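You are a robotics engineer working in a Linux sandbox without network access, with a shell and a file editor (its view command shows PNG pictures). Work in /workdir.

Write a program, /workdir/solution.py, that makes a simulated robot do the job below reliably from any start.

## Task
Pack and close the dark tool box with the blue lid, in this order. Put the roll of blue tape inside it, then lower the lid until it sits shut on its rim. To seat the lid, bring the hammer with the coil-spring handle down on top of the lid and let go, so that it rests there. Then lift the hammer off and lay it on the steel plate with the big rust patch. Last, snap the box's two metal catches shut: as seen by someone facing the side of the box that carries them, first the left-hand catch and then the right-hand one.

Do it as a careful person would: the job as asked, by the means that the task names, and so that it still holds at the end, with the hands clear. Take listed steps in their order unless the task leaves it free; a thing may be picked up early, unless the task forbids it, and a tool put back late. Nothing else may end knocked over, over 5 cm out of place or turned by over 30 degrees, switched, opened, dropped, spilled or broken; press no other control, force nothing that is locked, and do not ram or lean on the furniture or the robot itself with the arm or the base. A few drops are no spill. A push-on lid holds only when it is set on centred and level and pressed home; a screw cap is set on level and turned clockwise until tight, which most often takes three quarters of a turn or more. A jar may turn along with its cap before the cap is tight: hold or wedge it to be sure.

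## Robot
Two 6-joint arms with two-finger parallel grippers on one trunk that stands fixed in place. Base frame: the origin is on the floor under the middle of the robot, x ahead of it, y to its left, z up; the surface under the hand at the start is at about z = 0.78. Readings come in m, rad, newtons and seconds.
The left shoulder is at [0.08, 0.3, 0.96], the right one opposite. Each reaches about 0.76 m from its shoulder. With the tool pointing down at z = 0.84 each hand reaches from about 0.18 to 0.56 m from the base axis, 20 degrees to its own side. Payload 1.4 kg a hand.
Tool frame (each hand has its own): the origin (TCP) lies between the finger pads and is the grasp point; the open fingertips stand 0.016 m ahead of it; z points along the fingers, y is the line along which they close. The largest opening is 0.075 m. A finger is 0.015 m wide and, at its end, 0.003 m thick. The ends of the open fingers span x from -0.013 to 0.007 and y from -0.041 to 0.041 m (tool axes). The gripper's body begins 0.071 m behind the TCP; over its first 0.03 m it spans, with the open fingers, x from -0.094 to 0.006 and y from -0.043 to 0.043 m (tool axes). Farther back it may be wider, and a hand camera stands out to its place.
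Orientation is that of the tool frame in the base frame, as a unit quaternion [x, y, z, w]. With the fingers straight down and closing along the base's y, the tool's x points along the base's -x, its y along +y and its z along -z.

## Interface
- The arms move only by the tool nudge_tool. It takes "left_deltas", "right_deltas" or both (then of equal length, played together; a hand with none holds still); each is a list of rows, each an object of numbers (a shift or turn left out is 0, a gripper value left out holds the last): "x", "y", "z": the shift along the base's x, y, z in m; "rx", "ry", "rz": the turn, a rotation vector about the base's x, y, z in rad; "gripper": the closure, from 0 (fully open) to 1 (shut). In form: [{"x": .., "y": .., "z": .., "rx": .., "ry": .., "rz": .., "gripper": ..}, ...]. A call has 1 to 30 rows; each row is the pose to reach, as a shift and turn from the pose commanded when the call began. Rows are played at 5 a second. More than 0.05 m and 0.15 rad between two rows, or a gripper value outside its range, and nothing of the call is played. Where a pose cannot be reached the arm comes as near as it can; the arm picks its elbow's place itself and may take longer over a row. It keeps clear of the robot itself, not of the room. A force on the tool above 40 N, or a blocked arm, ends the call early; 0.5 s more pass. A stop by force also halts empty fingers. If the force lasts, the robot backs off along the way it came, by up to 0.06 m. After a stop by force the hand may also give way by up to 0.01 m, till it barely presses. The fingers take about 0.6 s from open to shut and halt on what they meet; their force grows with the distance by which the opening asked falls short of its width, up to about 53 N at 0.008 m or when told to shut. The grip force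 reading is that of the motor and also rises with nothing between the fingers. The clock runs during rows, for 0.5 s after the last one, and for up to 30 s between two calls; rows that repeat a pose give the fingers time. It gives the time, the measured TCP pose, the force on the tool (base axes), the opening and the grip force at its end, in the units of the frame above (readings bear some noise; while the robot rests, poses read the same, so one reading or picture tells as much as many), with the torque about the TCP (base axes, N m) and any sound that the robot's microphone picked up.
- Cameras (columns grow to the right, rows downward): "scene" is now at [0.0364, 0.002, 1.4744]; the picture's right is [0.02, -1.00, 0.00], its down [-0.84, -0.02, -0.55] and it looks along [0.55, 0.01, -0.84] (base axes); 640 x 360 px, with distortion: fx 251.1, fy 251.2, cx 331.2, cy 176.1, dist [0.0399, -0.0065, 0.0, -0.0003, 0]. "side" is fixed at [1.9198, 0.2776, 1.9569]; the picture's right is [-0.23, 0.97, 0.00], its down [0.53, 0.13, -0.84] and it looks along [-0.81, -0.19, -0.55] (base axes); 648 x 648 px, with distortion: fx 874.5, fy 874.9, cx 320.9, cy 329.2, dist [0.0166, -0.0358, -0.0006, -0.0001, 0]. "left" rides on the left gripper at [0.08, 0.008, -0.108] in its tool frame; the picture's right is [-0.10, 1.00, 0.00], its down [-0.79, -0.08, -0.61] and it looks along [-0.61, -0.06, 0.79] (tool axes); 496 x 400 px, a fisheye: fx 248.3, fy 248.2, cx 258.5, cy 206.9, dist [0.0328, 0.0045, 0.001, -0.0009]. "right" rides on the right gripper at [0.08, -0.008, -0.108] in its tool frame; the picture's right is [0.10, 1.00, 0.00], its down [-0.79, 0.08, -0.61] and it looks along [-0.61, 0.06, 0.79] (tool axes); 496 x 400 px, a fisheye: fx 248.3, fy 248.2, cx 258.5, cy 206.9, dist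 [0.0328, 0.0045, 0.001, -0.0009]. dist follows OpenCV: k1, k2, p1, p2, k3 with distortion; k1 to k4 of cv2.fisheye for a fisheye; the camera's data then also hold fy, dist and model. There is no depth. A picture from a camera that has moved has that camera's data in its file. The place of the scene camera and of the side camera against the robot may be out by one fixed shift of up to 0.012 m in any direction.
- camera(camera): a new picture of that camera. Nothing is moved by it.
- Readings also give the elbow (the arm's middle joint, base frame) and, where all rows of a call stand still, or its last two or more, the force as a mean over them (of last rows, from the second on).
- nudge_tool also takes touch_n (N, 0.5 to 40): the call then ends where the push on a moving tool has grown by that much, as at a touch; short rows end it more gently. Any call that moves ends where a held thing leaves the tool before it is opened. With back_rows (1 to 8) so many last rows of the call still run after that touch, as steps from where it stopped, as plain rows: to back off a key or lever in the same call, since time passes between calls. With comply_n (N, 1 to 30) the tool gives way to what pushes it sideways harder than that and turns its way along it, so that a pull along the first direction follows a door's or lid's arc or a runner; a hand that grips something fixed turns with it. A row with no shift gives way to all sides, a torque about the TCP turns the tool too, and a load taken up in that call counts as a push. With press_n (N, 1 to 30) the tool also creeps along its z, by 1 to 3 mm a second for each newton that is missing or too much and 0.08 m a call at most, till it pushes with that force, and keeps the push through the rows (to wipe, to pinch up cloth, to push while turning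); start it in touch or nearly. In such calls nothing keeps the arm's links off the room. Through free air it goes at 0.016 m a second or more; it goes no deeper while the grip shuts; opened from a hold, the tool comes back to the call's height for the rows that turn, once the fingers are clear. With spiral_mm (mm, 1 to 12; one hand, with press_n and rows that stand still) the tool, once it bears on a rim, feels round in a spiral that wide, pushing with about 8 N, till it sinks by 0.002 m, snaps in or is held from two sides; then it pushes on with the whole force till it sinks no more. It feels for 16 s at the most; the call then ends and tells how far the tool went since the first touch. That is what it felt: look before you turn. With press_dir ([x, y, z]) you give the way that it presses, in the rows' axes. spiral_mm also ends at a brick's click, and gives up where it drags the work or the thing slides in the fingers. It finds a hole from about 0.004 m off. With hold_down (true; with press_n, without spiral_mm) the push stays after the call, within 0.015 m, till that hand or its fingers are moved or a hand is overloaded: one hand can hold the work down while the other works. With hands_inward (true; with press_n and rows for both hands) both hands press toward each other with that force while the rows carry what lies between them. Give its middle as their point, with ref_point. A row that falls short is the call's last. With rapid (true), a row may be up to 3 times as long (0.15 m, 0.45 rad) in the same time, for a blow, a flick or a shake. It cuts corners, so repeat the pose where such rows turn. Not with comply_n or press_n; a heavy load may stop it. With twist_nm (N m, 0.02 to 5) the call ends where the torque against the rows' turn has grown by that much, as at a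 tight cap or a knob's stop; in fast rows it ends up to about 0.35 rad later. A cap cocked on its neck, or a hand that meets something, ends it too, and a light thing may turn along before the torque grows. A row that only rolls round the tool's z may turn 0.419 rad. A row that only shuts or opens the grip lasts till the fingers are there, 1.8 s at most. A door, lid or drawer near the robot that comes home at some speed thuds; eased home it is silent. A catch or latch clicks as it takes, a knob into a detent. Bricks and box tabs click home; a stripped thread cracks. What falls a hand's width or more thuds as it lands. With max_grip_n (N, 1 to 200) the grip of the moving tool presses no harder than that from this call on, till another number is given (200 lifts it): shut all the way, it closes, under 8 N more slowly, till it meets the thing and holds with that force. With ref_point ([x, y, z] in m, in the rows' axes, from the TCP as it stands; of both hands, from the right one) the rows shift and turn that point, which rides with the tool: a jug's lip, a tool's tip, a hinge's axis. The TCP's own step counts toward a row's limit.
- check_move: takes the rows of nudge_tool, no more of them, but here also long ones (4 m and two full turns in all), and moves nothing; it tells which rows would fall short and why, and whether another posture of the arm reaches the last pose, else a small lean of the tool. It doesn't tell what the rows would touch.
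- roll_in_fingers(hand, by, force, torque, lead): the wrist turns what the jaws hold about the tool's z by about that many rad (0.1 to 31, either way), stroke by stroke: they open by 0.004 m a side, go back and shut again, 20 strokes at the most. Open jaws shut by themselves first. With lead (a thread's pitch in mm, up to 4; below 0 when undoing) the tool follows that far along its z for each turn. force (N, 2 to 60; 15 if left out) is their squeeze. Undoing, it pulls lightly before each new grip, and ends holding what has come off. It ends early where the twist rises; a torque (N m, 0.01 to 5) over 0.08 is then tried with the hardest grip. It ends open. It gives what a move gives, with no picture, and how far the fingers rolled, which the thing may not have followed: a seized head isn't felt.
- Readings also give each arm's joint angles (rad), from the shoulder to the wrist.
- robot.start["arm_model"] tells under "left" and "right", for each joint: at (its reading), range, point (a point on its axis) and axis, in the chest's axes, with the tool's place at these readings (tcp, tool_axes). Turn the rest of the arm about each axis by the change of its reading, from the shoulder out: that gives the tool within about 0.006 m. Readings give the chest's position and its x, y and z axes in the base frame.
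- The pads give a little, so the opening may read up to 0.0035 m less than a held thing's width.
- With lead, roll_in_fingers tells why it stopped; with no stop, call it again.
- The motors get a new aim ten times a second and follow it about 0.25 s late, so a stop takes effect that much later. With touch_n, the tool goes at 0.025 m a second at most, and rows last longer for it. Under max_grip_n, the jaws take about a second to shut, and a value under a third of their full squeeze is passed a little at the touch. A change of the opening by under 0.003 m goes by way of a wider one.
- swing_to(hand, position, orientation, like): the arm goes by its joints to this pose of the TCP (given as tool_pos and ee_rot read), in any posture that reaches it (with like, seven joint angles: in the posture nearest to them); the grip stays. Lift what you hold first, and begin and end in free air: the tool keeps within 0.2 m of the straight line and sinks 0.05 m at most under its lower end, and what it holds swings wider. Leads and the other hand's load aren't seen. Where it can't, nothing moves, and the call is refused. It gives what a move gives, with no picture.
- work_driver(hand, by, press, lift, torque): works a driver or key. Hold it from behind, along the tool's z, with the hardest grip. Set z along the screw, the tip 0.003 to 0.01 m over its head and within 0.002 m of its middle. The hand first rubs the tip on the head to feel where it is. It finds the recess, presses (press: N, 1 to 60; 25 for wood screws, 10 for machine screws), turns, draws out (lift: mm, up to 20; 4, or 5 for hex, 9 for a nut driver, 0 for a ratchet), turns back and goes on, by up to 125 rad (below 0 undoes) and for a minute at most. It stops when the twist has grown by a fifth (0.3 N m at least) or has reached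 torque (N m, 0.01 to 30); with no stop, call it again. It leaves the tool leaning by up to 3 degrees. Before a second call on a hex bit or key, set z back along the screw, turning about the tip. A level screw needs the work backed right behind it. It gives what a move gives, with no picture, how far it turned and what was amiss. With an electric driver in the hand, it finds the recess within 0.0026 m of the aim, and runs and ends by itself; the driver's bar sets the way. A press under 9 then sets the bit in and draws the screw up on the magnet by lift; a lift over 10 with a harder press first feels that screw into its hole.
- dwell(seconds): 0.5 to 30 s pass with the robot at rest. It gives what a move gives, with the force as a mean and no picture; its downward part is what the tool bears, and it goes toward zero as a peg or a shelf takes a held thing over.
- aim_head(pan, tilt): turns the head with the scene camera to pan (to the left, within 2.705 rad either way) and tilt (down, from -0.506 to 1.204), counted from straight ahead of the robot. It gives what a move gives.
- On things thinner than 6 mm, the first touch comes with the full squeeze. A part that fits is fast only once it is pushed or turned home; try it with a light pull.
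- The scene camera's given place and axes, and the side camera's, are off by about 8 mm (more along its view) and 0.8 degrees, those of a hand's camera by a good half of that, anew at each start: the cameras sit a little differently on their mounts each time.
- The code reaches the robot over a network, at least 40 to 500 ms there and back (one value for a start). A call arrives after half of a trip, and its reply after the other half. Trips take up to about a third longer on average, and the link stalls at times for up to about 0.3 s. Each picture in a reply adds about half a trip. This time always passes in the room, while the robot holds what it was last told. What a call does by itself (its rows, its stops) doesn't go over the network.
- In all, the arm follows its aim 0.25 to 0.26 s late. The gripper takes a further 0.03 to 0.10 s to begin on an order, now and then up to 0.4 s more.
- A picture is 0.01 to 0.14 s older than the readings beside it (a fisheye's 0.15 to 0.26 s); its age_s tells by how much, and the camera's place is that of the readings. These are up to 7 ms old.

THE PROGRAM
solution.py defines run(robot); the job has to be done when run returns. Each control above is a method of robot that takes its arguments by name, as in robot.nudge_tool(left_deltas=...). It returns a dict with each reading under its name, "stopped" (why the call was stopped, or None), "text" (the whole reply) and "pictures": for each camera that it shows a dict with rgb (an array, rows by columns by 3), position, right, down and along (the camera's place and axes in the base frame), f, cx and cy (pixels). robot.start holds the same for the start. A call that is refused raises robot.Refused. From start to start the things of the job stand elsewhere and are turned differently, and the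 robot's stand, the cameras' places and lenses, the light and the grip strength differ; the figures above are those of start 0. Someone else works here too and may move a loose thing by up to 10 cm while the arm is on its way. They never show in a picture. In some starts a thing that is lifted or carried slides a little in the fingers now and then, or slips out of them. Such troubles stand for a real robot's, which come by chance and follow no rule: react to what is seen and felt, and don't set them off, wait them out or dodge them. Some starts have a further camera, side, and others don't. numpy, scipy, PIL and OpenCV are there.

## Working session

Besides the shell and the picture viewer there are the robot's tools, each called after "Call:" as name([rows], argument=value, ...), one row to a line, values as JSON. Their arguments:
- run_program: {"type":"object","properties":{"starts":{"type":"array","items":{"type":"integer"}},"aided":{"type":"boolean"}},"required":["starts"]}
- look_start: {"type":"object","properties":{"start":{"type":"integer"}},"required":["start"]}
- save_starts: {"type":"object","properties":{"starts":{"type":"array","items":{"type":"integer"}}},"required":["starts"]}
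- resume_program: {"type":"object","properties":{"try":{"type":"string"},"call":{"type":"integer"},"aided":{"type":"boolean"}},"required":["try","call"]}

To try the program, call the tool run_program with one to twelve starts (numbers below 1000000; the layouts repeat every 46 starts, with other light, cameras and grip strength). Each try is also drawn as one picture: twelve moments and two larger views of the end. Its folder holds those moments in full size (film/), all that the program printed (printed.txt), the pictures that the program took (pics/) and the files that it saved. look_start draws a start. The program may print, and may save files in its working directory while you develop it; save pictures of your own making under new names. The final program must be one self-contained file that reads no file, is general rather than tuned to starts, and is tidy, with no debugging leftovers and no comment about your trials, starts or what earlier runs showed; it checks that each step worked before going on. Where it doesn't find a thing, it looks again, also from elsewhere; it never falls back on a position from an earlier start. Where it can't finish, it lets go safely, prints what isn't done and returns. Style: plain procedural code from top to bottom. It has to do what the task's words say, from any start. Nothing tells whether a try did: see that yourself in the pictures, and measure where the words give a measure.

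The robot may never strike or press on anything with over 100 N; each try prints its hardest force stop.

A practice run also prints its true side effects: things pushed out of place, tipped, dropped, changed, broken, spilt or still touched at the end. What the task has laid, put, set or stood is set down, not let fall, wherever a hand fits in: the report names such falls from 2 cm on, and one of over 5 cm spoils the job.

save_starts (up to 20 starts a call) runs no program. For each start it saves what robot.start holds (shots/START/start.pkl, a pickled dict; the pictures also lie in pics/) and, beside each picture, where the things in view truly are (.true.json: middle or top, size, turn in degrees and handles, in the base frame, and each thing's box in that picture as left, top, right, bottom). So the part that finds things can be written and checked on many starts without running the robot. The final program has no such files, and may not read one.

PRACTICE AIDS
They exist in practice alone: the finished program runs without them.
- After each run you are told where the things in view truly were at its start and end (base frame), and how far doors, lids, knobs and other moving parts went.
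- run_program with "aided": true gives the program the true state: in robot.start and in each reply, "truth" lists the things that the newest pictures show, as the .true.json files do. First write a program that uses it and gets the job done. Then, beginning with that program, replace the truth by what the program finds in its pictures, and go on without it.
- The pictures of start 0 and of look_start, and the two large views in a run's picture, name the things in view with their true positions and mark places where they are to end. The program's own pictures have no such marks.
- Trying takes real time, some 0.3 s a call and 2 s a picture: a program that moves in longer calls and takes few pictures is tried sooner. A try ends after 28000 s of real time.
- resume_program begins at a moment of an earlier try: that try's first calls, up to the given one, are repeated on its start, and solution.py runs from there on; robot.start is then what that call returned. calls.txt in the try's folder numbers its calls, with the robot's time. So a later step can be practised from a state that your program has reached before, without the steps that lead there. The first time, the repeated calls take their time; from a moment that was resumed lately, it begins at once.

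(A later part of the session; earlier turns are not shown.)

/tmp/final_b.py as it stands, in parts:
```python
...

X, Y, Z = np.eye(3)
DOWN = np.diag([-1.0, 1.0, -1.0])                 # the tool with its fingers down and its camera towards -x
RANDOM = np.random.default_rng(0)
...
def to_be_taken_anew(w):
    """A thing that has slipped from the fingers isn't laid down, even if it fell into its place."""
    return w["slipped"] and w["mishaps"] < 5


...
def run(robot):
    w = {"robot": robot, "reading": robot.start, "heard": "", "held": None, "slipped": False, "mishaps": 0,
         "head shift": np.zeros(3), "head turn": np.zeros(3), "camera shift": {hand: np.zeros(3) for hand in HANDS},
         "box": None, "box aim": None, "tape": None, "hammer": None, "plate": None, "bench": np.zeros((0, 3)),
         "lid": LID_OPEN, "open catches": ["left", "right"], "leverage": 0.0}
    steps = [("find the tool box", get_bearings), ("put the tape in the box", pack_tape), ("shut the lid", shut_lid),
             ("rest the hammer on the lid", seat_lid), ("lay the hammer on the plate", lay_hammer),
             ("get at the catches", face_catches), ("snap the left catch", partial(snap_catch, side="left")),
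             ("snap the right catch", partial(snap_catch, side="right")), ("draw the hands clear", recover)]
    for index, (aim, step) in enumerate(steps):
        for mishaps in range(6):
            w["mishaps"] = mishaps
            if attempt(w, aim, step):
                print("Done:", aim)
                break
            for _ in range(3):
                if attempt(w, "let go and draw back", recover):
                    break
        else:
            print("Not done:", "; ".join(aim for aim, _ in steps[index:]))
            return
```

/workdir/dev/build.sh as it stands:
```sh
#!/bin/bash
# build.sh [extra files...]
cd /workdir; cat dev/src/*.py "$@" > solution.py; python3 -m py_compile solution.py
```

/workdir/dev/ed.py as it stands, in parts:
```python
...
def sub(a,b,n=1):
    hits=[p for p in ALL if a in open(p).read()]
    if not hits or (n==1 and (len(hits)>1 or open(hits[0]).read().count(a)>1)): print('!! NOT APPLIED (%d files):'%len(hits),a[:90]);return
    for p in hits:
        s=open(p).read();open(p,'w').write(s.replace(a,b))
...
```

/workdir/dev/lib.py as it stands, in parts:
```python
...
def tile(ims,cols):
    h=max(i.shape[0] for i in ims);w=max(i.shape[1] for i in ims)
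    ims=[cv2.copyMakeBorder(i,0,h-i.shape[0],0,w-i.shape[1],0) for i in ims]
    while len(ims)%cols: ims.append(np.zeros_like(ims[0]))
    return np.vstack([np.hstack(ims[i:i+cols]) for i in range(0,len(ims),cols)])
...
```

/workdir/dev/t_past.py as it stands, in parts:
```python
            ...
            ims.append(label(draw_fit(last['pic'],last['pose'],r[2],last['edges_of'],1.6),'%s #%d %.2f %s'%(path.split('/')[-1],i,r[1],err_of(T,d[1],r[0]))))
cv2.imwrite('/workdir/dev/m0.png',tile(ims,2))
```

View /workdir/runs/027_start431209/film.png

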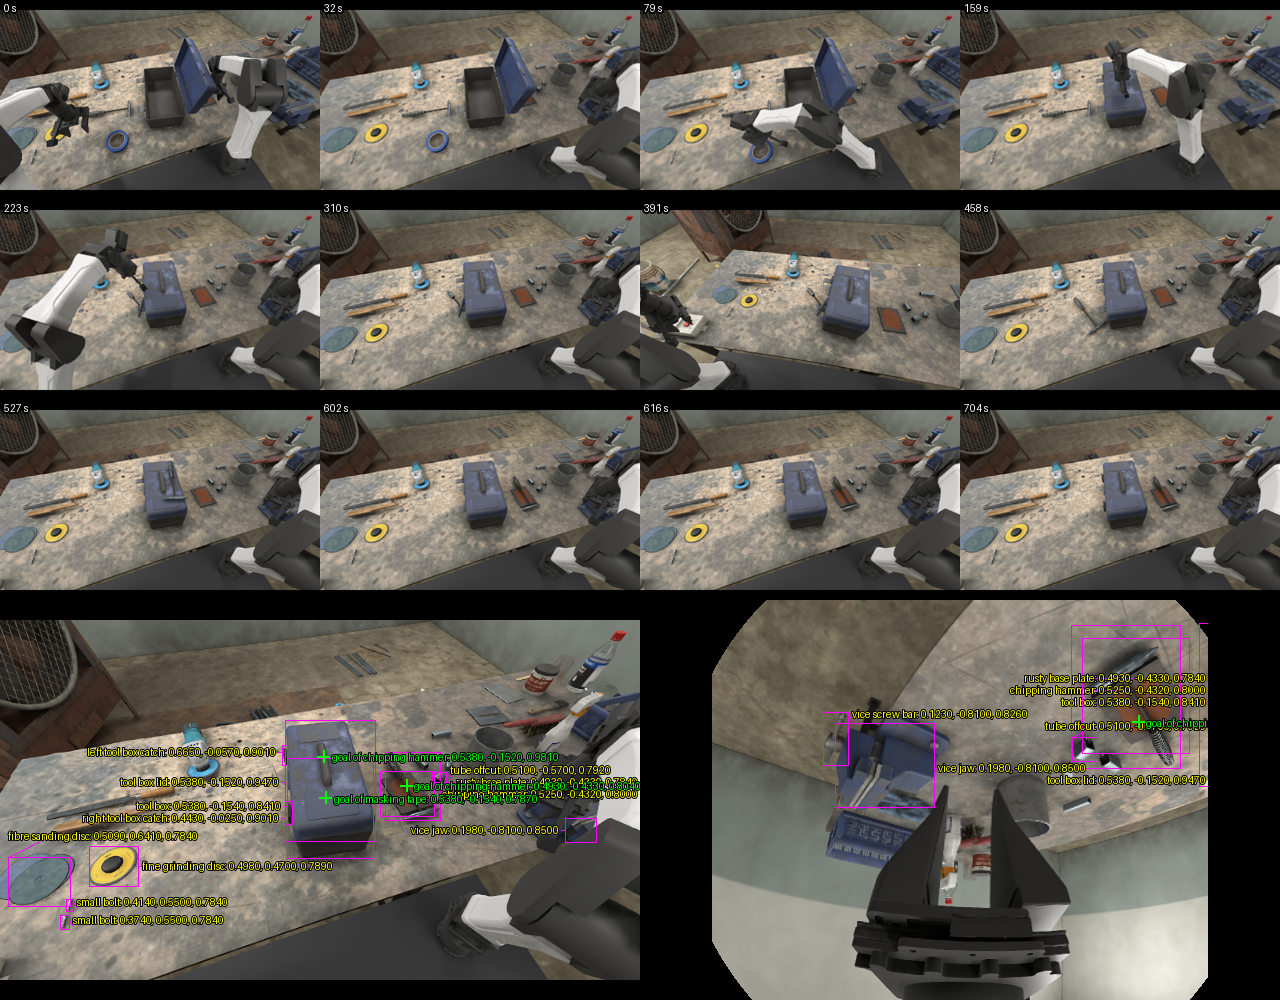

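```bash
cd /workdir && python3 - <<'EOF'
import sys; sys.path.insert(0,'dev')
from lib import *
d='runs/027_start431209/pics/'
ims=[]
for n in ('111_scene','117_left','122_left','132_left','136_left','145_scene','153_left','157_left'):
    im=cv2.imread(d+n+'.png')
    if 'scene' in n: im=cv2.resize(im[60:260,220:468],None,fx=2,fy=2,interpolation=cv2.INTER_CUBIC)
    im=np.clip(255*(im/255.)**0.7,0,255).astype(np.uint8);cv2.putText(im,n,(3,16),0,0.6,(0,255,255),1);ims.append(im)
cv2.imwrite('dev/m0.png',tile(ims,4))
EOF
sed -n 110,262p dev/src/35_things.py
```

```text
    bright, blue, _, _, free = cv2.resize(layers, None, None, 0.25, 0.25, cv2.INTER_AREA).transpose(2, 0, 1)
    like_lid = np.tanh((blue - 0.17) / 0.07) * free
    like_body = np.minimum(np.tanh((-bright - 0.5) / 0.15), np.tanh((0.2 - np.abs(blue - 0.06)) / 0.07)) * free
    worth = np.stack([0 * free, 0.6 * like_body, like_lid]).reshape(3, -1)
    cells, solids = np.arange(free.size), (body_solid()[12:], lid_solid(lid))

    def cost(rows):
        poses, costs = stack(rows[:, 0], rows[:, 1], BENCH, rows[:, 2])[:, None], []
        for shapes in zip(*((project(pic, to_base(poses, solid)) * 4 - 6).astype(np.int32) for solid in solids)):
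            labels = np.zeros(free.shape, np.uint8)
            for label, shape in enumerate(shapes, 1):
                cv2.fillConvexPoly(labels, cv2.convexHull(shape), label, shift=4)
            costs.append(-worth[labels.ravel(), cells].sum())
        return np.array(costs)

    x, y, yaw = minimise(cost, [0.3, -0.5, -0.7], [0.85, 0.3, 0.7], 40, 30)[0]
    return np.array([x, y, BENCH, yaw])


def without_box(w, pic):
    """The picture with the box blanked out."""
    free = pic["free"].copy()
    for solid in (body_solid(), lid_solid(w["lid"])):
        cover(pic, free, to_base(w["box"], solid), np.full(len(solid), 0.004))
    return dict(pic, free=free)


# ---------------------------------------------------------------- tape, hammer and plate in a picture

def tape_edges(eye, step):
    """The blue roll against the bench, and its blue top against its cardboard core."""
    roll, core = np.vstack([ring(TAPE_OUTER, 0), ring(TAPE_OUTER, TAPE_HEIGHT)]), ring(TAPE_CORE, TAPE_HEIGHT)
    return np.vstack([outline(eye, roll, contrast(blue=-1, reverse=0), step),
                      strew(eye, core, np.roll(core, 1, 0), core.mean(0), contrast(blue=1, reverse=0), step)])


def spot_tape(pic, middle, radius):
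    """The roll: a blue ring round a middle that isn't blue, with little blue around."""
    def maps_of(cues, free, pitch):
        return cues[..., 1:2]

    def judge(mean):
        hole, votes = mean(0, -0.02, 0.02, -0.02, 0.02), []
        for x, y, _ in ring(1, 0, 12):
            def spot(at):
                return mean(0, at * x - 0.004, at * x + 0.004, at * y - 0.004, at * y + 0.004)
            blue = spot(0.049)
            votes.append(vote(np.minimum(blue - spot(0.029), blue - hole), 0.5) + vote(blue - spot(0.078), 0.5))
        return np.mean(votes, 0) / 2

    pose, rating = scan(pic, middle + TAPE_HEIGHT * Z, radius, [0.0], maps_of, judge)
    return pose - [0, 0, TAPE_HEIGHT, 0], rating


def hammer_solids():
    """Shaft, coil and head."""
    def rod(stations, radii):
        return np.vstack([ring(radius, at, 10)[:, [2, 0, 1]] for at, radius in zip(stations, radii)])

    def lying(points):
        return points + (SHAFT_HEIGHT + (BALANCE_AT - points[:, :1]) * HAMMER_SLOPE) * Z

    head = rod(np.array([-1, -0.55, 0.55, 1]) * HEAD_HALF, np.array([0.25, 1, 1, 0.25]) * HEAD_RADIUS)[:, [1, 0, 2]]
    coil = rod(np.linspace(COIL_FROM, COIL_TO, 5), np.array([0.55, 0.9, 1, 0.9, 0.55]) * COIL_RADIUS)
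    return lying(rod([COIL_TO, HEAD_AT], [SHAFT_RADIUS] * 2)), lying(coil), lying(head + HEAD_AT * X)


def hammer_edges(eye, step, on_box):
    """The hammer is less blue than the lid, but darker and bluer than the bench; its coil and head look rough."""
    shaft, coil, head = hammer_solids()
    steel = {"blue": 3} if on_box else {"bright": 0.7, "blue": -1.5}
    sides = outline(eye, shaft, contrast(**steel), step / 2)
    faint = {cue: rise / 3 for cue, rise in steel.items()}
    return np.vstack([visible(eye, sides[np.abs(sides[:, 3]) < 0.5], [coil, head]),
                      outline(eye, coil, contrast(**faint, rough=-4), step),
                      visible(eye, outline(eye, head, contrast(**faint, rough=-3), step), [shaft])])


def spot_hammer(pic, middle, radius):
    """The hammer: a thin dark shaft, a thicker coil in line with it at one end, and a head across the other.

    On the bench the coil's steel is bluer than what lies round it, as a wooden handle isn't.
    """
    on_bench = middle[2] < BENCH + BOX_HEIGHT

    def maps_of(cues, free, pitch):
        brighter, bluer, _, _ = against_surroundings(cues, free, pitch).transpose(2, 0, 1)
        on_blue = cues[..., 1] - bluer > 0.1
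        odd = np.minimum(np.abs(brighter) + 2 * np.abs(bluer), 0.7)
        return np.dstack([-brighter - 2.5 * bluer * on_blue, odd, 3 * cues[..., 3], bluer])

    def judge(mean):
        def stripe(index, start, end, half, gap):
            sides = np.fmax(mean(index, start, end, gap, gap + 0.008), mean(index, start, end, -gap - 0.008, -gap))
            return mean(index, start, end, -half, half) - sides

        shaft = sum(vote(stripe(0, at, at + 0.036, 0.004, 0.01), 0.4) for at in (0.002, 0.04, 0.078)) / 3
        coil = sum(vote(np.maximum(*(stripe(index, at, at + 0.04, 0.012, 0.02) for index in (1, 2))), 0.25)
                   for at in (-0.135, -0.095, -0.055)) / 3
        head = sum(vote(mean(1, 0.126, 0.14, at, at + 0.036)
                        - np.fmax(mean(1, 0.1, 0.112, at, at + 0.036), mean(1, 0.146, 0.149, at, at + 0.036)), 0.25)
                   for at in (-0.05, 0.014)) / 2
        votes = [shaft, coil, head, np.minimum(np.minimum(shaft, coil), head)]
        if on_bench:
            votes.append(vote(stripe(3, -0.13, -0.02, 0.009, 0.02), 0.06))
        return sum(votes) / len(votes)

    pose, rating = scan(pic, middle + SHAFT_HEIGHT * Z, radius, np.radians(np.arange(0, 360, 4)), maps_of, judge)
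    return pose - [0, 0, SHAFT_HEIGHT, 0], rating


def plate_edges(eye, step):
    return outline(eye, slab(PLATE_HALF, [(0, 0), (PLATE_HEIGHT, 0)], 0.002), contrast(bright=1.5, reverse=0), step)


def spot_plate(pic, middle, radius):
    """The plate: a broad red-brown patch within a grey border."""
    def maps_of(cues, free, pitch):
        return np.dstack([cues[..., 2] - 0.5 * cues[..., 1], cues[..., 0]])

    def judge(mean):
        long, wide = PLATE_HALF
        borders = [(long - 0.012, long - 0.002, -wide, wide), (0.002 - long, 0.012 - long, -wide, wide),
                   (-long, long, wide - 0.01, wide - 0.002), (-long, long, 0.002 - wide, 0.01 - wide)]
        beyond = [(long + 0.003, long + 0.015, -wide, wide), (-long - 0.015, -long - 0.003, -wide, wide),
                  (-long, long, wide + 0.003, wide + 0.015), (-long, long, -wide - 0.015, -wide - 0.003)]
        rust = [mean(0, x, x + 0.045, y, y + 0.03) for x in (-0.045, 0) for y in (-0.03, 0)]
        patch = np.mean([vote(part - mean(0, *border), 0.5) for part in rust for border in borders], 0)
        rim = np.mean([vote(mean(1, *outer) - mean(1, *inner), 0.5) for inner, outer in zip(borders, beyond)], 0)
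        return 0.7 * patch + 0.3 * rim

    yaws = np.radians(np.arange(0, 180, 7.5))
    pose, rating = scan(pic, middle + PLATE_HEIGHT * Z, radius, yaws, maps_of, judge, 0.004)
    return pose - [0, 0, PLATE_HEIGHT, 0], rating


def clutter_near(pic, pose, hammer):
    """A function that tells, for points near a pose, how much the bench there looks like some thing (from 0 to 1).

    The hammer doesn't count, and nor does what lies right at the pose.
    """
    pitch, radius = 0.003, 0.5
    cues, free, places = from_above(pic, pose + [0, 0, 0.012, 0], radius, pitch)
    odd = np.clip(np.abs(against_surroundings(cues, free, pitch)[..., 0]) / 0.3 - 1, 0, 1) * (free > 0.9)
    odd *= distance_to(hammer_blocks(hammer), places) > 0.02
    odd = cv2.dilate(cv2.GaussianBlur(odd.astype(np.float32), (0, 0), 3), np.ones((11, 11)))

    def clutter(points):
        own = to_own(pose, points)[..., :2]
        return sample(odd, (own + radius) / pitch) * np.any(np.abs(own) > PLATE_HALF + 0.04, -1)

    return clutter
```

View /workdir/dev/m0.png

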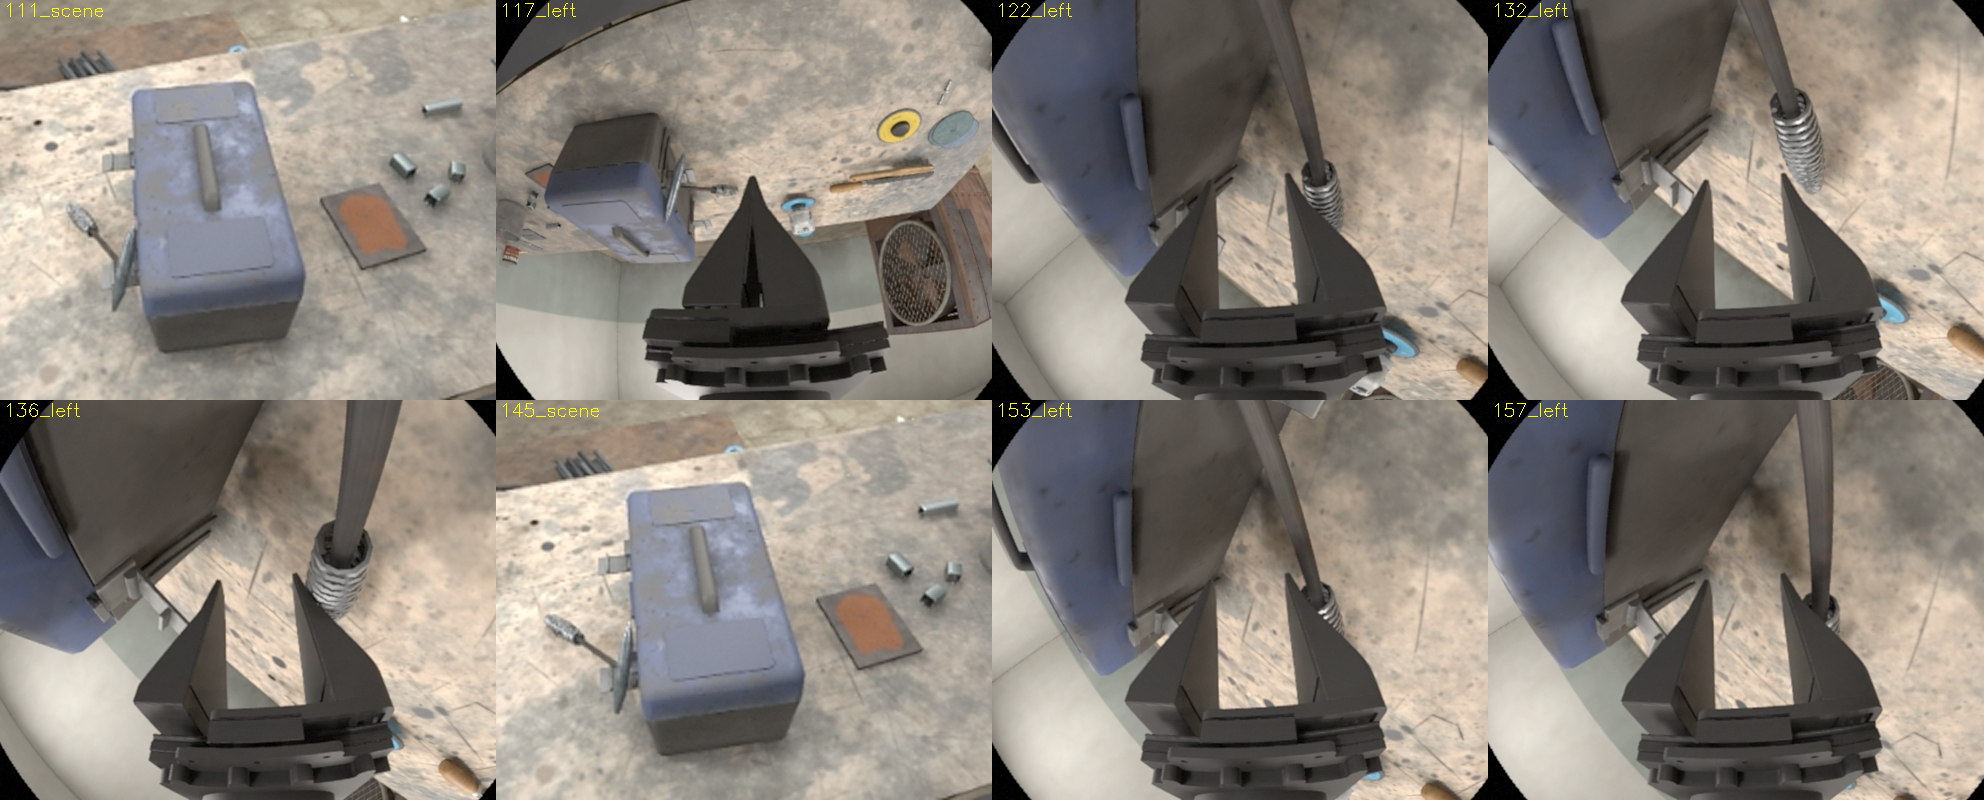

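```bash
cd /workdir && python3 - <<'EOF'
exec(open('dev/ed.py').read())
sub("""X, Y, Z = np.eye(3)
""","""ATTEMPTS = 9                                      # at each step of the job
X, Y, Z = np.eye(3)
""")
sub("""w["mishaps"] < 5""","""w["mishaps"] < ATTEMPTS - 1""")
sub("""for mishaps in range(6):""","""for mishaps in range(ATTEMPTS):""")
EOF
dev/build.sh && cp solution.py /tmp/final_c.py && diff /tmp/final_b.py solution.py
```

```text
59a60
> ATTEMPTS = 9                                      # at each step of the job
1356c1357
<     return w["slipped"] and w["mishaps"] < 5
---
>     return w["slipped"] and w["mishaps"] < ATTEMPTS - 1
1548c1549
<         for mishaps in range(6):
---
>         for mishaps in range(ATTEMPTS):
```

Call:
run_program(starts=[236958,366189,682966,42518,59819,172077,795526,934844,171373,878026,57673,232190])

```text
start 236958: the program ran to its end; ended at 487 s after 177 calls; force stops 0; side effects: none; picture: runs/028_start236958/film.png
truly, at the start (base frame, m): masking tape middle [0.382, 0.182, 0.792], turned 146.0 degrees; tool box middle [0.564, -0.07, 0.841], turned 180.0 degrees; tool box lid middle [0.564, -0.245, 0.998], turned to 105.0 degrees (shut 0.0, open 105.0); chipping hammer middle [0.581, 0.2, 0.794], turned 80.0 degrees; rusty base plate middle [0.396, -0.319, 0.784], turned -179.0 degrees; left tool box catch middle [0.676, 0.06, 0.879], turned to 90.0 degrees (shut 0.0, open 90.0); right tool box catch middle [0.452, 0.06, 0.879], turned to 90.0 degrees (shut 0.0, open 90.0); small bolt middle [0.474, 0.55, 0.784], turned 90.0 degrees; fine grinding disc middle [0.598, 0.47, 0.789], turned 120.0 degrees; small bolt middle [0.514, 0.55, 0.784], turned 90.0 degrees; tube offcut middle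 [0.61, -0.57, 0.792], turned 110.0 degrees; tube offcut middle [0.695, -0.55, 0.792], turned -170.0 degrees; vice jaw middle [0.298, -0.81, 0.85], slid to -0.0 (shut 0.0, open 0.08); fibre sanding disc middle [0.618, 0.631, 0.782], turned 120.0 degrees; fibre sanding disc middle [0.609, 0.641, 0.784], turned 160.0 degrees; wire brush middle [0.75, 0.5, 0.8], turned 90.0 degrees
truly, at the end (base frame, m): masking tape middle [0.55, -0.088, 0.796], turned 80.0 degrees; tool box middle [0.565, -0.07, 0.841], turned -180.0 degrees; tool box lid middle [0.565, -0.068, 0.947], turned to -0.0 degrees (shut 0.0, open 105.0); chipping hammer middle [0.415, -0.322, 0.801], turned -178.0 degrees; rusty base plate middle [0.396, -0.319, 0.784], turned -179.0 degrees; left tool box catch middle [0.677, 0.044, 0.901], turned to 0.0 degrees (shut 0.0, open 90.0); right tool box catch middle [0.453, 0.044, 0.901], turned to 0.0 degrees (shut 0.0, open 90.0); socket switch middle [0.374, 0.695, 0.834], turned to 10.0 degrees (shut -10.0, open 10.0); vice jaw middle [0.298, -0.81, 0.85], slid to -0.0 (shut 0.0, open 0.08); vice screw bar middle [0.223, -0.81, 0.826], turned to -0.0 degrees (shut 0.0, open 200.0); small bolt middle [0.474, 0.55, 0.784], turned 90.0 degrees; small bolt middle [0.514, 0.55, 0.784], turned 90.0 degrees; fine grinding disc middle [0.598, 0.47, 0.789], turned 120.0 degrees
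truly, parts that move: tool box lid turns from 0 (shut) to 105 (open) degrees: 105 at the start, -0 to 105 on the way, -0 at the end; left tool box catch turns from 0 (shut) to 90 (open) degrees: 90 at the start, -0 to 90 on the way, 0 at the end; right tool box catch turns from 0 (shut) to 90 (open) degrees: 90 at the start, -0 to 90 on the way, 0 at the end; vice jaw slides from 0 (shut) to 80 (open) mm: -0 at the start, -0 to -0 on the way, -0 at the end; vice screw bar turns from 0 (shut) to 200 (open) degrees: -0 at the start, -0 to -0 on the way, -0 at the end; socket switch turns from -10 (shut) to 10 (open) degrees: 10 at the start, 10 to 10 on the way, 10 at the end; spindle lock button slides from 0 (shut) to 4 (open) mm: -0 at the start, -0 to -0 on the way, -0 at the end
Done: find the tool box
Done: put the tape in the box
Done: shut the lid
Done: rest the hammer on the lid
Done: lay the hammer on the plate
Done: get at the catches
Done: snap the left catch
Done: snap the right catch
Done: draw the hands clear

start 366189: the program ran to its end; ended at 593 s after 217 calls; force stops 0; side effects: none; picture: runs/028_start366189/film.png
truly, at the start (base frame, m): masking tape middle [0.308, 0.072, 0.792], turned -47.0 degrees; tool box middle [0.654, 0.052, 0.841], turned 160.0 degrees; tool box lid middle [0.593, -0.112, 0.998], turned to 105.0 degrees (shut 0.0, open 105.0); chipping hammer middle [0.455, 0.354, 0.794], turned -20.0 degrees; rusty base plate middle [0.453, -0.232, 0.784], turned -103.0 degrees; left tool box catch middle [0.804, 0.134, 0.879], turned to 90.0 degrees (shut 0.0, open 90.0); right tool box catch middle [0.594, 0.212, 0.879], turned to 90.0 degrees (shut 0.0, open 90.0); tube offcut middle [0.51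, -0.47, 0.792], turned 110.0 degrees; tube offcut middle [0.595, -0.45, 0.792], turned -170.0 degrees; tube offcut middle [0.55, -0.535, 0.792], turned 150.0 degrees; fine grinding disc middle [0.498, 0.57, 0.789], turned 120.0 degrees; small bolt middle [0.374, 0.65, 0.784], turned 90.0 degrees; small bolt middle [0.414, 0.65, 0.784], turned 90.0 degrees; offcut tin middle [0.55, -0.67, 0.835], turned 90.0 degrees; coarse grinding disc middle [0.807, 0.333, 0.797], turned -171.0 degrees; wire brush middle [0.65, 0.6, 0.8], turned 90.0 degrees
truly, at the end (base frame, m): masking tape middle [0.653, 0.051, 0.796], turned -14.0 degrees; tool box middle [0.665, 0.05, 0.841], turned 177.0 degrees; tool box lid middle [0.665, 0.052, 0.947], turned to -0.0 degrees (shut 0.0, open 105.0); chipping hammer middle [0.462, -0.216, 0.801], turned -126.0 degrees; rusty base plate middle [0.453, -0.232, 0.784], turned -103.0 degrees; left tool box catch middle [0.782, 0.159, 0.901], turned to 0.0 degrees (shut 0.0, open 90.0); right tool box catch middle [0.558, 0.169, 0.901], turned to 0.0 degrees (shut 0.0, open 90.0); vice jaw middle [0.198, -0.71, 0.85], slid to -0.0 (shut 0.0, open 0.08); vice screw bar middle [0.123, -0.71, 0.826], turned to -0.0 degrees (shut 0.0, open 200.0); small bolt middle [0.374, 0.65, 0.784], turned 90.0 degrees; small bolt middle [0.414, 0.65, 0.784], turned 90.0 degrees; tube offcut middle [0.51, -0.47, 0.792], turned 110.0 degrees; fine grinding disc middle [0.498, 0.57, 0.789], turned 120.0 degrees; tube offcut middle [0.55, -0.535, 0.792], turned 150.0 degrees; offcut tin middle [0.55, -0.67, 0.835], turned 90.0 degrees; fibre sanding disc middle [0.509, 0.741, 0.784], turned 160.0 degrees
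truly, parts that move: tool box lid turns from 0 (shut) to 105 (open) degrees: 105 at the start, -0 to 105 on the way, -0 at the end; left tool box catch turns from 0 (shut) to 90 (open) degrees: 90 at the start, -0 to 90 on the way, 0 at the end; right tool box catch turns from 0 (shut) to 90 (open) degrees: 90 at the start, -0 to 90 on the way, 0 at the end; socket switch turns from -10 (shut) to 10 (open) degrees: 10 at the start, 10 to 10 on the way, 10 at the end; spindle lock button slides from 0 (shut) to 4 (open) mm: -0 at the start, -0 to -0 on the way, -0 at the end; vice jaw slides from 0 (shut) to 80 (open) mm: -0 at the start, -0 to -0 on the way, -0 at the end; vice screw bar turns from 0 (shut) to 200 (open) degrees: -0 at the start, -0 to -0 on the way, -0 at the end; grinder switch slides from 0 (shut) to 10 (open) mm: -0 at the start, -0 to -0 on the way, -0 at the end
Done: find the tool box
Done: put the tape in the box
Done: shut the lid
Done: rest the hammer on the lid
Done: lay the hammer on the plate
Done: get at the catches
Done: snap the left catch
Done: snap the right catch
Done: draw the hands clear

start 682966: the program ran to its end; ended at 321 s after 152 calls; force stops 0; side effects: none; picture: runs/028_start682966/film.png
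truly, at the start (base frame, m): masking tape middle [0.313, 0.017, 0.792], turned 90.0 degrees; tool box middle [0.52, -0.153, 0.841], turned -180.0 degrees; tool box lid middle [0.52, -0.328, 0.998], turned to 105.0 degrees (shut 0.0, open 105.0); chipping hammer middle [0.523, 0.266, 0.794], turned 175.0 degrees; rusty base plate middle [0.335, -0.501, 0.784], turned -94.0 degrees; left tool box catch middle [0.632, -0.024, 0.879], turned to 90.0 degrees (shut 0.0, open 90.0); right tool box catch middle [0.408, -0.024, 0.879], turned to 90.0 degrees (shut 0.0, open 90.0); fine grinding disc middle [0.498, 0.47, 0.789], turned 120.0 degrees; small bolt middle [0.414, 0.55, 0.784], turned 90.0 degrees; small bolt middle [0.374, 0.55, 0.784], turned 90.0 degrees; wire brush middle [0.65, 0.5, 0.8], turned 90.0 degrees; fibre sanding disc middle [0.518, 0.631, 0.782], turned 120.0 degrees; fibre sanding disc middle [0.509, 0.641, 0.784], turned 160.0 degrees; tube offcut middle [0.595, -0.55, 0.792], turned -170.0 degrees; tube offcut middle [0.51, -0.57, 0.792], turned 110.0 degrees; flat file middle [0.73, 0.508, 0.789], turned 90.0 degrees
truly, at the end (base frame, m): masking tape middle [0.455, -0.171, 0.796], turned 14.0 degrees; tool box middle [0.514, -0.158, 0.841], turned -180.0 degrees; tool box lid middle [0.514, -0.156, 0.947], turned to -0.0 degrees (shut 0.0, open 105.0); chipping hammer middle [0.331, -0.519, 0.8], turned 85.0 degrees; rusty base plate middle [0.335, -0.501, 0.784], turned -94.0 degrees; left tool box catch middle [0.626, -0.043, 0.901], turned to 0.0 degrees (shut 0.0, open 90.0); right tool box catch middle [0.402, -0.044, 0.901], turned to 0.0 degrees (shut 0.0, open 90.0); socket switch middle [0.274, 0.695, 0.834], turned to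 10.0 degrees (shut -10.0, open 10.0); small bolt middle [0.374, 0.55, 0.784], turned 90.0 degrees; small bolt middle [0.414, 0.55, 0.784], turned 90.0 degrees; vice jaw middle [0.198, -0.81, 0.85], slid to -0.0 (shut 0.0, open 0.08); fine grinding disc middle [0.498, 0.47, 0.789], turned 120.0 degrees; vice screw bar middle [0.123, -0.81, 0.826], turned to -0.0 degrees (shut 0.0, open 200.0); tube offcut middle [0.51, -0.57, 0.792], turned 110.0 degrees; fibre sanding disc middle [0.509, 0.641, 0.784], turned 160.0 degrees; fibre sanding disc middle [0.518, 0.631, 0.782], turned 120.0 degrees
truly, parts that move: tool box lid turns from 0 (shut) to 105 (open) degrees: 105 at the start, -0 to 105 on the way, -0 at the end; left tool box catch turns from 0 (shut) to 90 (open) degrees: 90 at the start, -0 to 90 on the way, 0 at the end; right tool box catch turns from 0 (shut) to 90 (open) degrees: 90 at the start, -0 to 90 on the way, 0 at the end; socket switch turns from -10 (shut) to 10 (open) degrees: 10 at the start, 10 to 10 on the way, 10 at the end; vice jaw slides from 0 (shut) to 80 (open) mm: -0 at the start, -0 to -0 on the way, -0 at the end; vice screw bar turns from 0 (shut) to 200 (open) degrees: -0 at the start, -0 to -0 on the way, -0 at the end; spindle lock button slides from 0 (shut) to 4 (open) mm: -0 at the start, -0 to -0 on the way, -0 at the end
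Done: find the tool box
Done: put the tape in the box
Done: shut the lid
Done: rest the hammer on the lid
Done: lay the hammer on the plate
Done: get at the catches
Done: snap the left catch
Done: snap the right catch
Done: draw the hands clear

start 42518: the program ran to its end; ended at 306 s after 150 calls; force stops 0; side effects: none; picture: runs/028_start42518/film.png
truly, at the start (base frame, m): masking tape middle [0.313, 0.109, 0.792], turned 90.0 degrees; tool box middle [0.52, -0.061, 0.841], turned 180.0 degrees; tool box lid middle [0.52, -0.236, 0.998], turned to 105.0 degrees (shut 0.0, open 105.0); chipping hammer middle [0.47, 0.235, 0.794], turned -180.0 degrees; rusty base plate middle [0.428, -0.294, 0.784], turned 116.0 degrees; left tool box catch middle [0.632, 0.069, 0.879], turned to 90.0 degrees (shut 0.0, open 90.0); right tool box catch middle [0.408, 0.069, 0.879], turned to 90.0 degrees (shut 0.0, open 90.0); fine grinding disc middle [0.498, 0.42, 0.789], turned 120.0 degrees; small bolt middle [0.374, 0.5, 0.784], turned 90.0 degrees; small bolt middle [0.414, 0.5, 0.784], turned 90.0 degrees; tube offcut middle [0.51, -0.62, 0.792], turned 110.0 degrees; wire brush middle [0.65, 0.45, 0.8], turned 90.0 degrees; fibre sanding disc middle [0.518, 0.581, 0.782], turned 120.0 degrees; fibre sanding disc middle [0.509, 0.591, 0.784], turned 160.0 degrees; tube offcut middle [0.55, -0.685, 0.792], turned 150.0 degrees; socket switch middle [0.274, 0.645, 0.834], turned to 10.0 degrees (shut -10.0, open 10.0)
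truly, at the end (base frame, m): masking tape middle [0.511, -0.079, 0.796], turned 30.0 degrees; tool box middle [0.521, -0.061, 0.841], turned -180.0 degrees; tool box lid middle [0.521, -0.059, 0.947], turned to -0.0 degrees (shut 0.0, open 105.0); chipping hammer middle [0.481, -0.294, 0.794], turned 179.0 degrees; rusty base plate middle [0.428, -0.294, 0.784], turned 116.0 degrees; left tool box catch middle [0.633, 0.053, 0.901], turned to 0.0 degrees (shut 0.0, open 90.0); right tool box catch middle [0.409, 0.053, 0.901], turned to 0.0 degrees (shut 0.0, open 90.0); socket switch middle [0.274, 0.645, 0.834], turned to 10.0 degrees (shut -10.0, open 10.0); grinder plug middle [0.275, 0.73, 0.842], turned 90.0 degrees; small bolt middle [0.374, 0.5, 0.784], turned 90.0 degrees; small bolt middle [0.414, 0.5, 0.784], turned 90.0 degrees; vice jaw middle [0.198, -0.86, 0.85], slid to -0.0 (shut 0.0, open 0.08); fine grinding disc middle [0.498, 0.42, 0.789], turned 120.0 degrees; fibre sanding disc middle [0.509, 0.591, 0.784], turned 160.0 degrees; fibre sanding disc middle [0.518, 0.581, 0.782], turned 120.0 degrees; tube offcut middle [0.51, -0.62, 0.792], turned 110.0 degrees
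truly, parts that move: tool box lid turns from 0 (shut) to 105 (open) degrees: 105 at the start, -0 to 105 on the way, -0 at the end; left tool box catch turns from 0 (shut) to 90 (open) degrees: 90 at the start, -0 to 90 on the way, 0 at the end; right tool box catch turns from 0 (shut) to 90 (open) degrees: 90 at the start, -0 to 90 on the way, 0 at the end; socket switch turns from -10 (shut) to 10 (open) degrees: 10 at the start, 10 to 10 on the way, 10 at the end; vice jaw slides from 0 (shut) to 80 (open) mm: -0 at the start, -0 to -0 on the way, -0 at the end; spindle lock button slides from 0 (shut) to 4 (open) mm: -0 at the start, -0 to -0 on the way, -0 at the end; grinder switch slides from 0 (shut) to 10 (open) mm: -0 at the start, -0 to -0 on the way, -0 at the end; vice screw bar turns from 0 (shut) to 200 (open) degrees: -0 at the start, -0 to -0 on the way, -0 at the end
Done: find the tool box
Done: put the tape in the box
Done: shut the lid
Done: rest the hammer on the lid
Done: lay the hammer on the plate
Done: get at the catches
Done: snap the left catch
Done: snap the right catch
Done: draw the hands clear

start 59819: the program ran to its end; ended at 489 s after 179 calls; force stops 0; side effects: none; picture: runs/028_start59819/film.png
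truly, at the start (base frame, m): masking tape middle [0.311, 0.18, 0.792], turned -155.0 degrees; tool box middle [0.683, -0.066, 0.841], turned -166.0 degrees; tool box lid middle [0.725, -0.235, 0.998], turned to 105.0 degrees (shut 0.0, open 105.0); chipping hammer middle [0.652, 0.247, 0.794], turned -83.0 degrees; rusty base plate middle [0.501, -0.391, 0.784], turned 17.0 degrees; left tool box catch middle [0.76, 0.087, 0.879], turned to 90.0 degrees (shut 0.0, open 90.0); right tool box catch middle [0.543, 0.033, 0.879], turned to 90.0 degrees (shut 0.0, open 90.0); fine grinding disc middle [0.548, 0.52, 0.789], turned 120.0 degrees; small bolt middle [0.424, 0.6, 0.784], turned 90.0 degrees; small bolt middle [0.464, 0.6, 0.784], turned 90.0 degrees; tube offcut middle [0.56, -0.52, 0.792], turned 110.0 degrees; tube offcut middle [0.645, -0.5, 0.792], turned -170.0 degrees; tube offcut middle [0.6, -0.585, 0.792], turned 150.0 degrees; wire brush middle [0.7, 0.55, 0.8], turned 90.0 degrees; fibre sanding disc middle [0.568, 0.681, 0.782], turned 120.0 degrees; fibre sanding disc middle [0.559, 0.691, 0.784], turned 160.0 degrees
truly, at the end (base frame, m): masking tape middle [0.689, -0.066, 0.796], turned 115.0 degrees; tool box middle [0.682, -0.066, 0.841], turned -166.0 degrees; tool box lid middle [0.682, -0.064, 0.947], turned to -0.0 degrees (shut 0.0, open 105.0); chipping hammer middle [0.534, -0.378, 0.801], turned -164.0 degrees; rusty base plate middle [0.501, -0.391, 0.784], turned 17.0 degrees; left tool box catch middle [0.764, 0.072, 0.901], turned to 0.0 degrees (shut 0.0, open 90.0); right tool box catch middle [0.546, 0.018, 0.901], turned to 0.1 degrees (shut 0.0, open 90.0); vice jaw middle [0.248, -0.76, 0.85], slid to -0.0 (shut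 0.0, open 0.08); vice screw bar middle [0.173, -0.76, 0.826], turned to -0.0 degrees (shut 0.0, open 200.0); small bolt middle [0.424, 0.6, 0.784], turned 90.0 degrees; small bolt middle [0.464, 0.6, 0.784], turned 90.0 degrees; tube offcut middle [0.56, -0.52, 0.792], turned 110.0 degrees; fine grinding disc middle [0.548, 0.52, 0.789], turned 120.0 degrees
truly, parts that move: tool box lid turns from 0 (shut) to 105 (open) degrees: 105 at the start, -0 to 105 on the way, -0 at the end; left tool box catch turns from 0 (shut) to 90 (open) degrees: 90 at the start, -0 to 90 on the way, 0 at the end; right tool box catch turns from 0 (shut) to 90 (open) degrees: 90 at the start, 0.1 to 90 on the way, 0.1 at the end; vice jaw slides from 0 (shut) to 80 (open) mm: -0 at the start, -0 to -0 on the way, -0 at the end; vice screw bar turns from 0 (shut) to 200 (open) degrees: -0 at the start, -0 to -0 on the way, -0 at the end; spindle lock button slides from 0 (shut) to 4 (open) mm: -0 at the start, -0 to -0 on the way, -0 at the end; grinder switch slides from 0 (shut) to 10 (open) mm: -0 at the start, -0 to -0 on the way, -0 at the end; socket switch turns from -10 (shut) to 10 (open) degrees: 10 at the start, 10 to 10 on the way, 10 at the end
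Done: find the tool box
Trouble, trying to put the tape in the box: the tape isn't where it was
Done: put the tape in the box
Done: shut the lid
Done: rest the hammer on the lid
Done: lay the hammer on the plate
Done: get at the catches
Done: snap the left catch
Done: snap the right catch
Done: draw the hands clear

start 172077: the program ran to its end; ended at 328 s after 151 calls; force stops 0; side effects: none; picture: runs/028_start172077/film.png
truly, at the start (base frame, m): masking tape middle [0.278, 0.155, 0.792], turned -93.0 degrees; tool box middle [0.552, -0.12, 0.841], turned 180.0 degrees; tool box lid middle [0.552, -0.295, 0.998], turned to 105.0 degrees (shut 0.0, open 105.0); chipping hammer middle [0.522, 0.146, 0.794], turned 96.0 degrees; rusty base plate middle [0.483, -0.375, 0.784], turned -63.0 degrees; left tool box catch middle [0.664, 0.01, 0.879], turned to 90.0 degrees (shut 0.0, open 90.0); right tool box catch middle [0.44, 0.01, 0.879], turned to 90.0 degrees (shut 0.0, open 90.0); fine grinding disc middle [0.448, 0.42, 0.789], turned 120.0 degrees; small bolt middle [0.364, 0.5, 0.784], turned 90.0 degrees; small bolt middle [0.324, 0.5, 0.784], turned 90.0 degrees; tube offcut middle [0.46, -0.62, 0.792], turned 110.0 degrees; tube offcut middle [0.545, -0.6, 0.792], turned -170.0 degrees; wire brush middle [0.6, 0.45, 0.8], turned 90.0 degrees; fibre sanding disc middle [0.468, 0.581, 0.782], turned 120.0 degrees; tube offcut middle [0.5, -0.685, 0.792], turned 150.0 degrees; fibre sanding disc middle [0.459, 0.591, 0.784], turned 160.0 degrees
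truly, at the end (base frame, m): masking tape middle [0.54, -0.104, 0.796], turned -158.0 degrees; tool box middle [0.552, -0.121, 0.841], turned -180.0 degrees; tool box lid middle [0.552, -0.119, 0.947], turned to -0.0 degrees (shut 0.0, open 105.0); chipping hammer middle [0.512, -0.389, 0.8], turned 167.0 degrees; rusty base plate middle [0.483, -0.375, 0.784], turned -63.0 degrees; left tool box catch middle [0.664, -0.007, 0.901], turned to 0.0 degrees (shut 0.0, open 90.0); right tool box catch middle [0.44, -0.007, 0.901], turned to 0.0 degrees (shut 0.0, open 90.0); socket switch middle [0.224, 0.645, 0.834], turned to 10.0 degrees (shut -10.0, open 10.0); small bolt middle [0.324, 0.5, 0.784], turned 90.0 degrees; small bolt middle [0.364, 0.5, 0.784], turned 90.0 degrees; fine grinding disc middle [0.448, 0.42, 0.789], turned 120.0 degrees; fibre sanding disc middle [0.459, 0.591, 0.784], turned 160.0 degrees; fibre sanding disc middle [0.468, 0.581, 0.782], turned 120.0 degrees; tube offcut middle [0.46, -0.62, 0.792], turned 110.0 degrees; fibre sanding disc middle [0.488, 0.634, 0.781], turned 90.0 degrees; vice jaw middle [0.148, -0.86, 0.85], slid to -0.0 (shut 0.0, open 0.08)
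truly, parts that move: tool box lid turns from 0 (shut) to 105 (open) degrees: 105 at the start, -0 to 105 on the way, -0 at the end; left tool box catch turns from 0 (shut) to 90 (open) degrees: 90 at the start, -0 to 90 on the way, 0 at the end; right tool box catch turns from 0 (shut) to 90 (open) degrees: 90 at the start, -0 to 90 on the way, 0 at the end; socket switch turns from -10 (shut) to 10 (open) degrees: 10 at the start, 10 to 10 on the way, 10 at the end; vice jaw slides from 0 (shut) to 80 (open) mm: -0 at the start, -0 to -0 on the way, -0 at the end; spindle lock button slides from 0 (shut) to 4 (open) mm: -0 at the start, -0 to -0 on the way, -0 at the end; grinder switch slides from 0 (shut) to 10 (open) mm: -0 at the start, -0 to -0 on the way, -0 at the end; vice screw bar turns from 0 (shut) to 200 (open) degrees: -0 at the start, -0 to -0 on the way, -0 at the end
Done: find the tool box
Done: put the tape in the box
Done: shut the lid
Done: rest the hammer on the lid
Done: lay the hammer on the plate
Done: get at the catches
Done: snap the left catch
Done: snap the right catch
Done: draw the hands clear

start 795526: the program ran to its end; ended at 556 s after 210 calls; force stops 0; side effects: none; picture: runs/028_start795526/film.png
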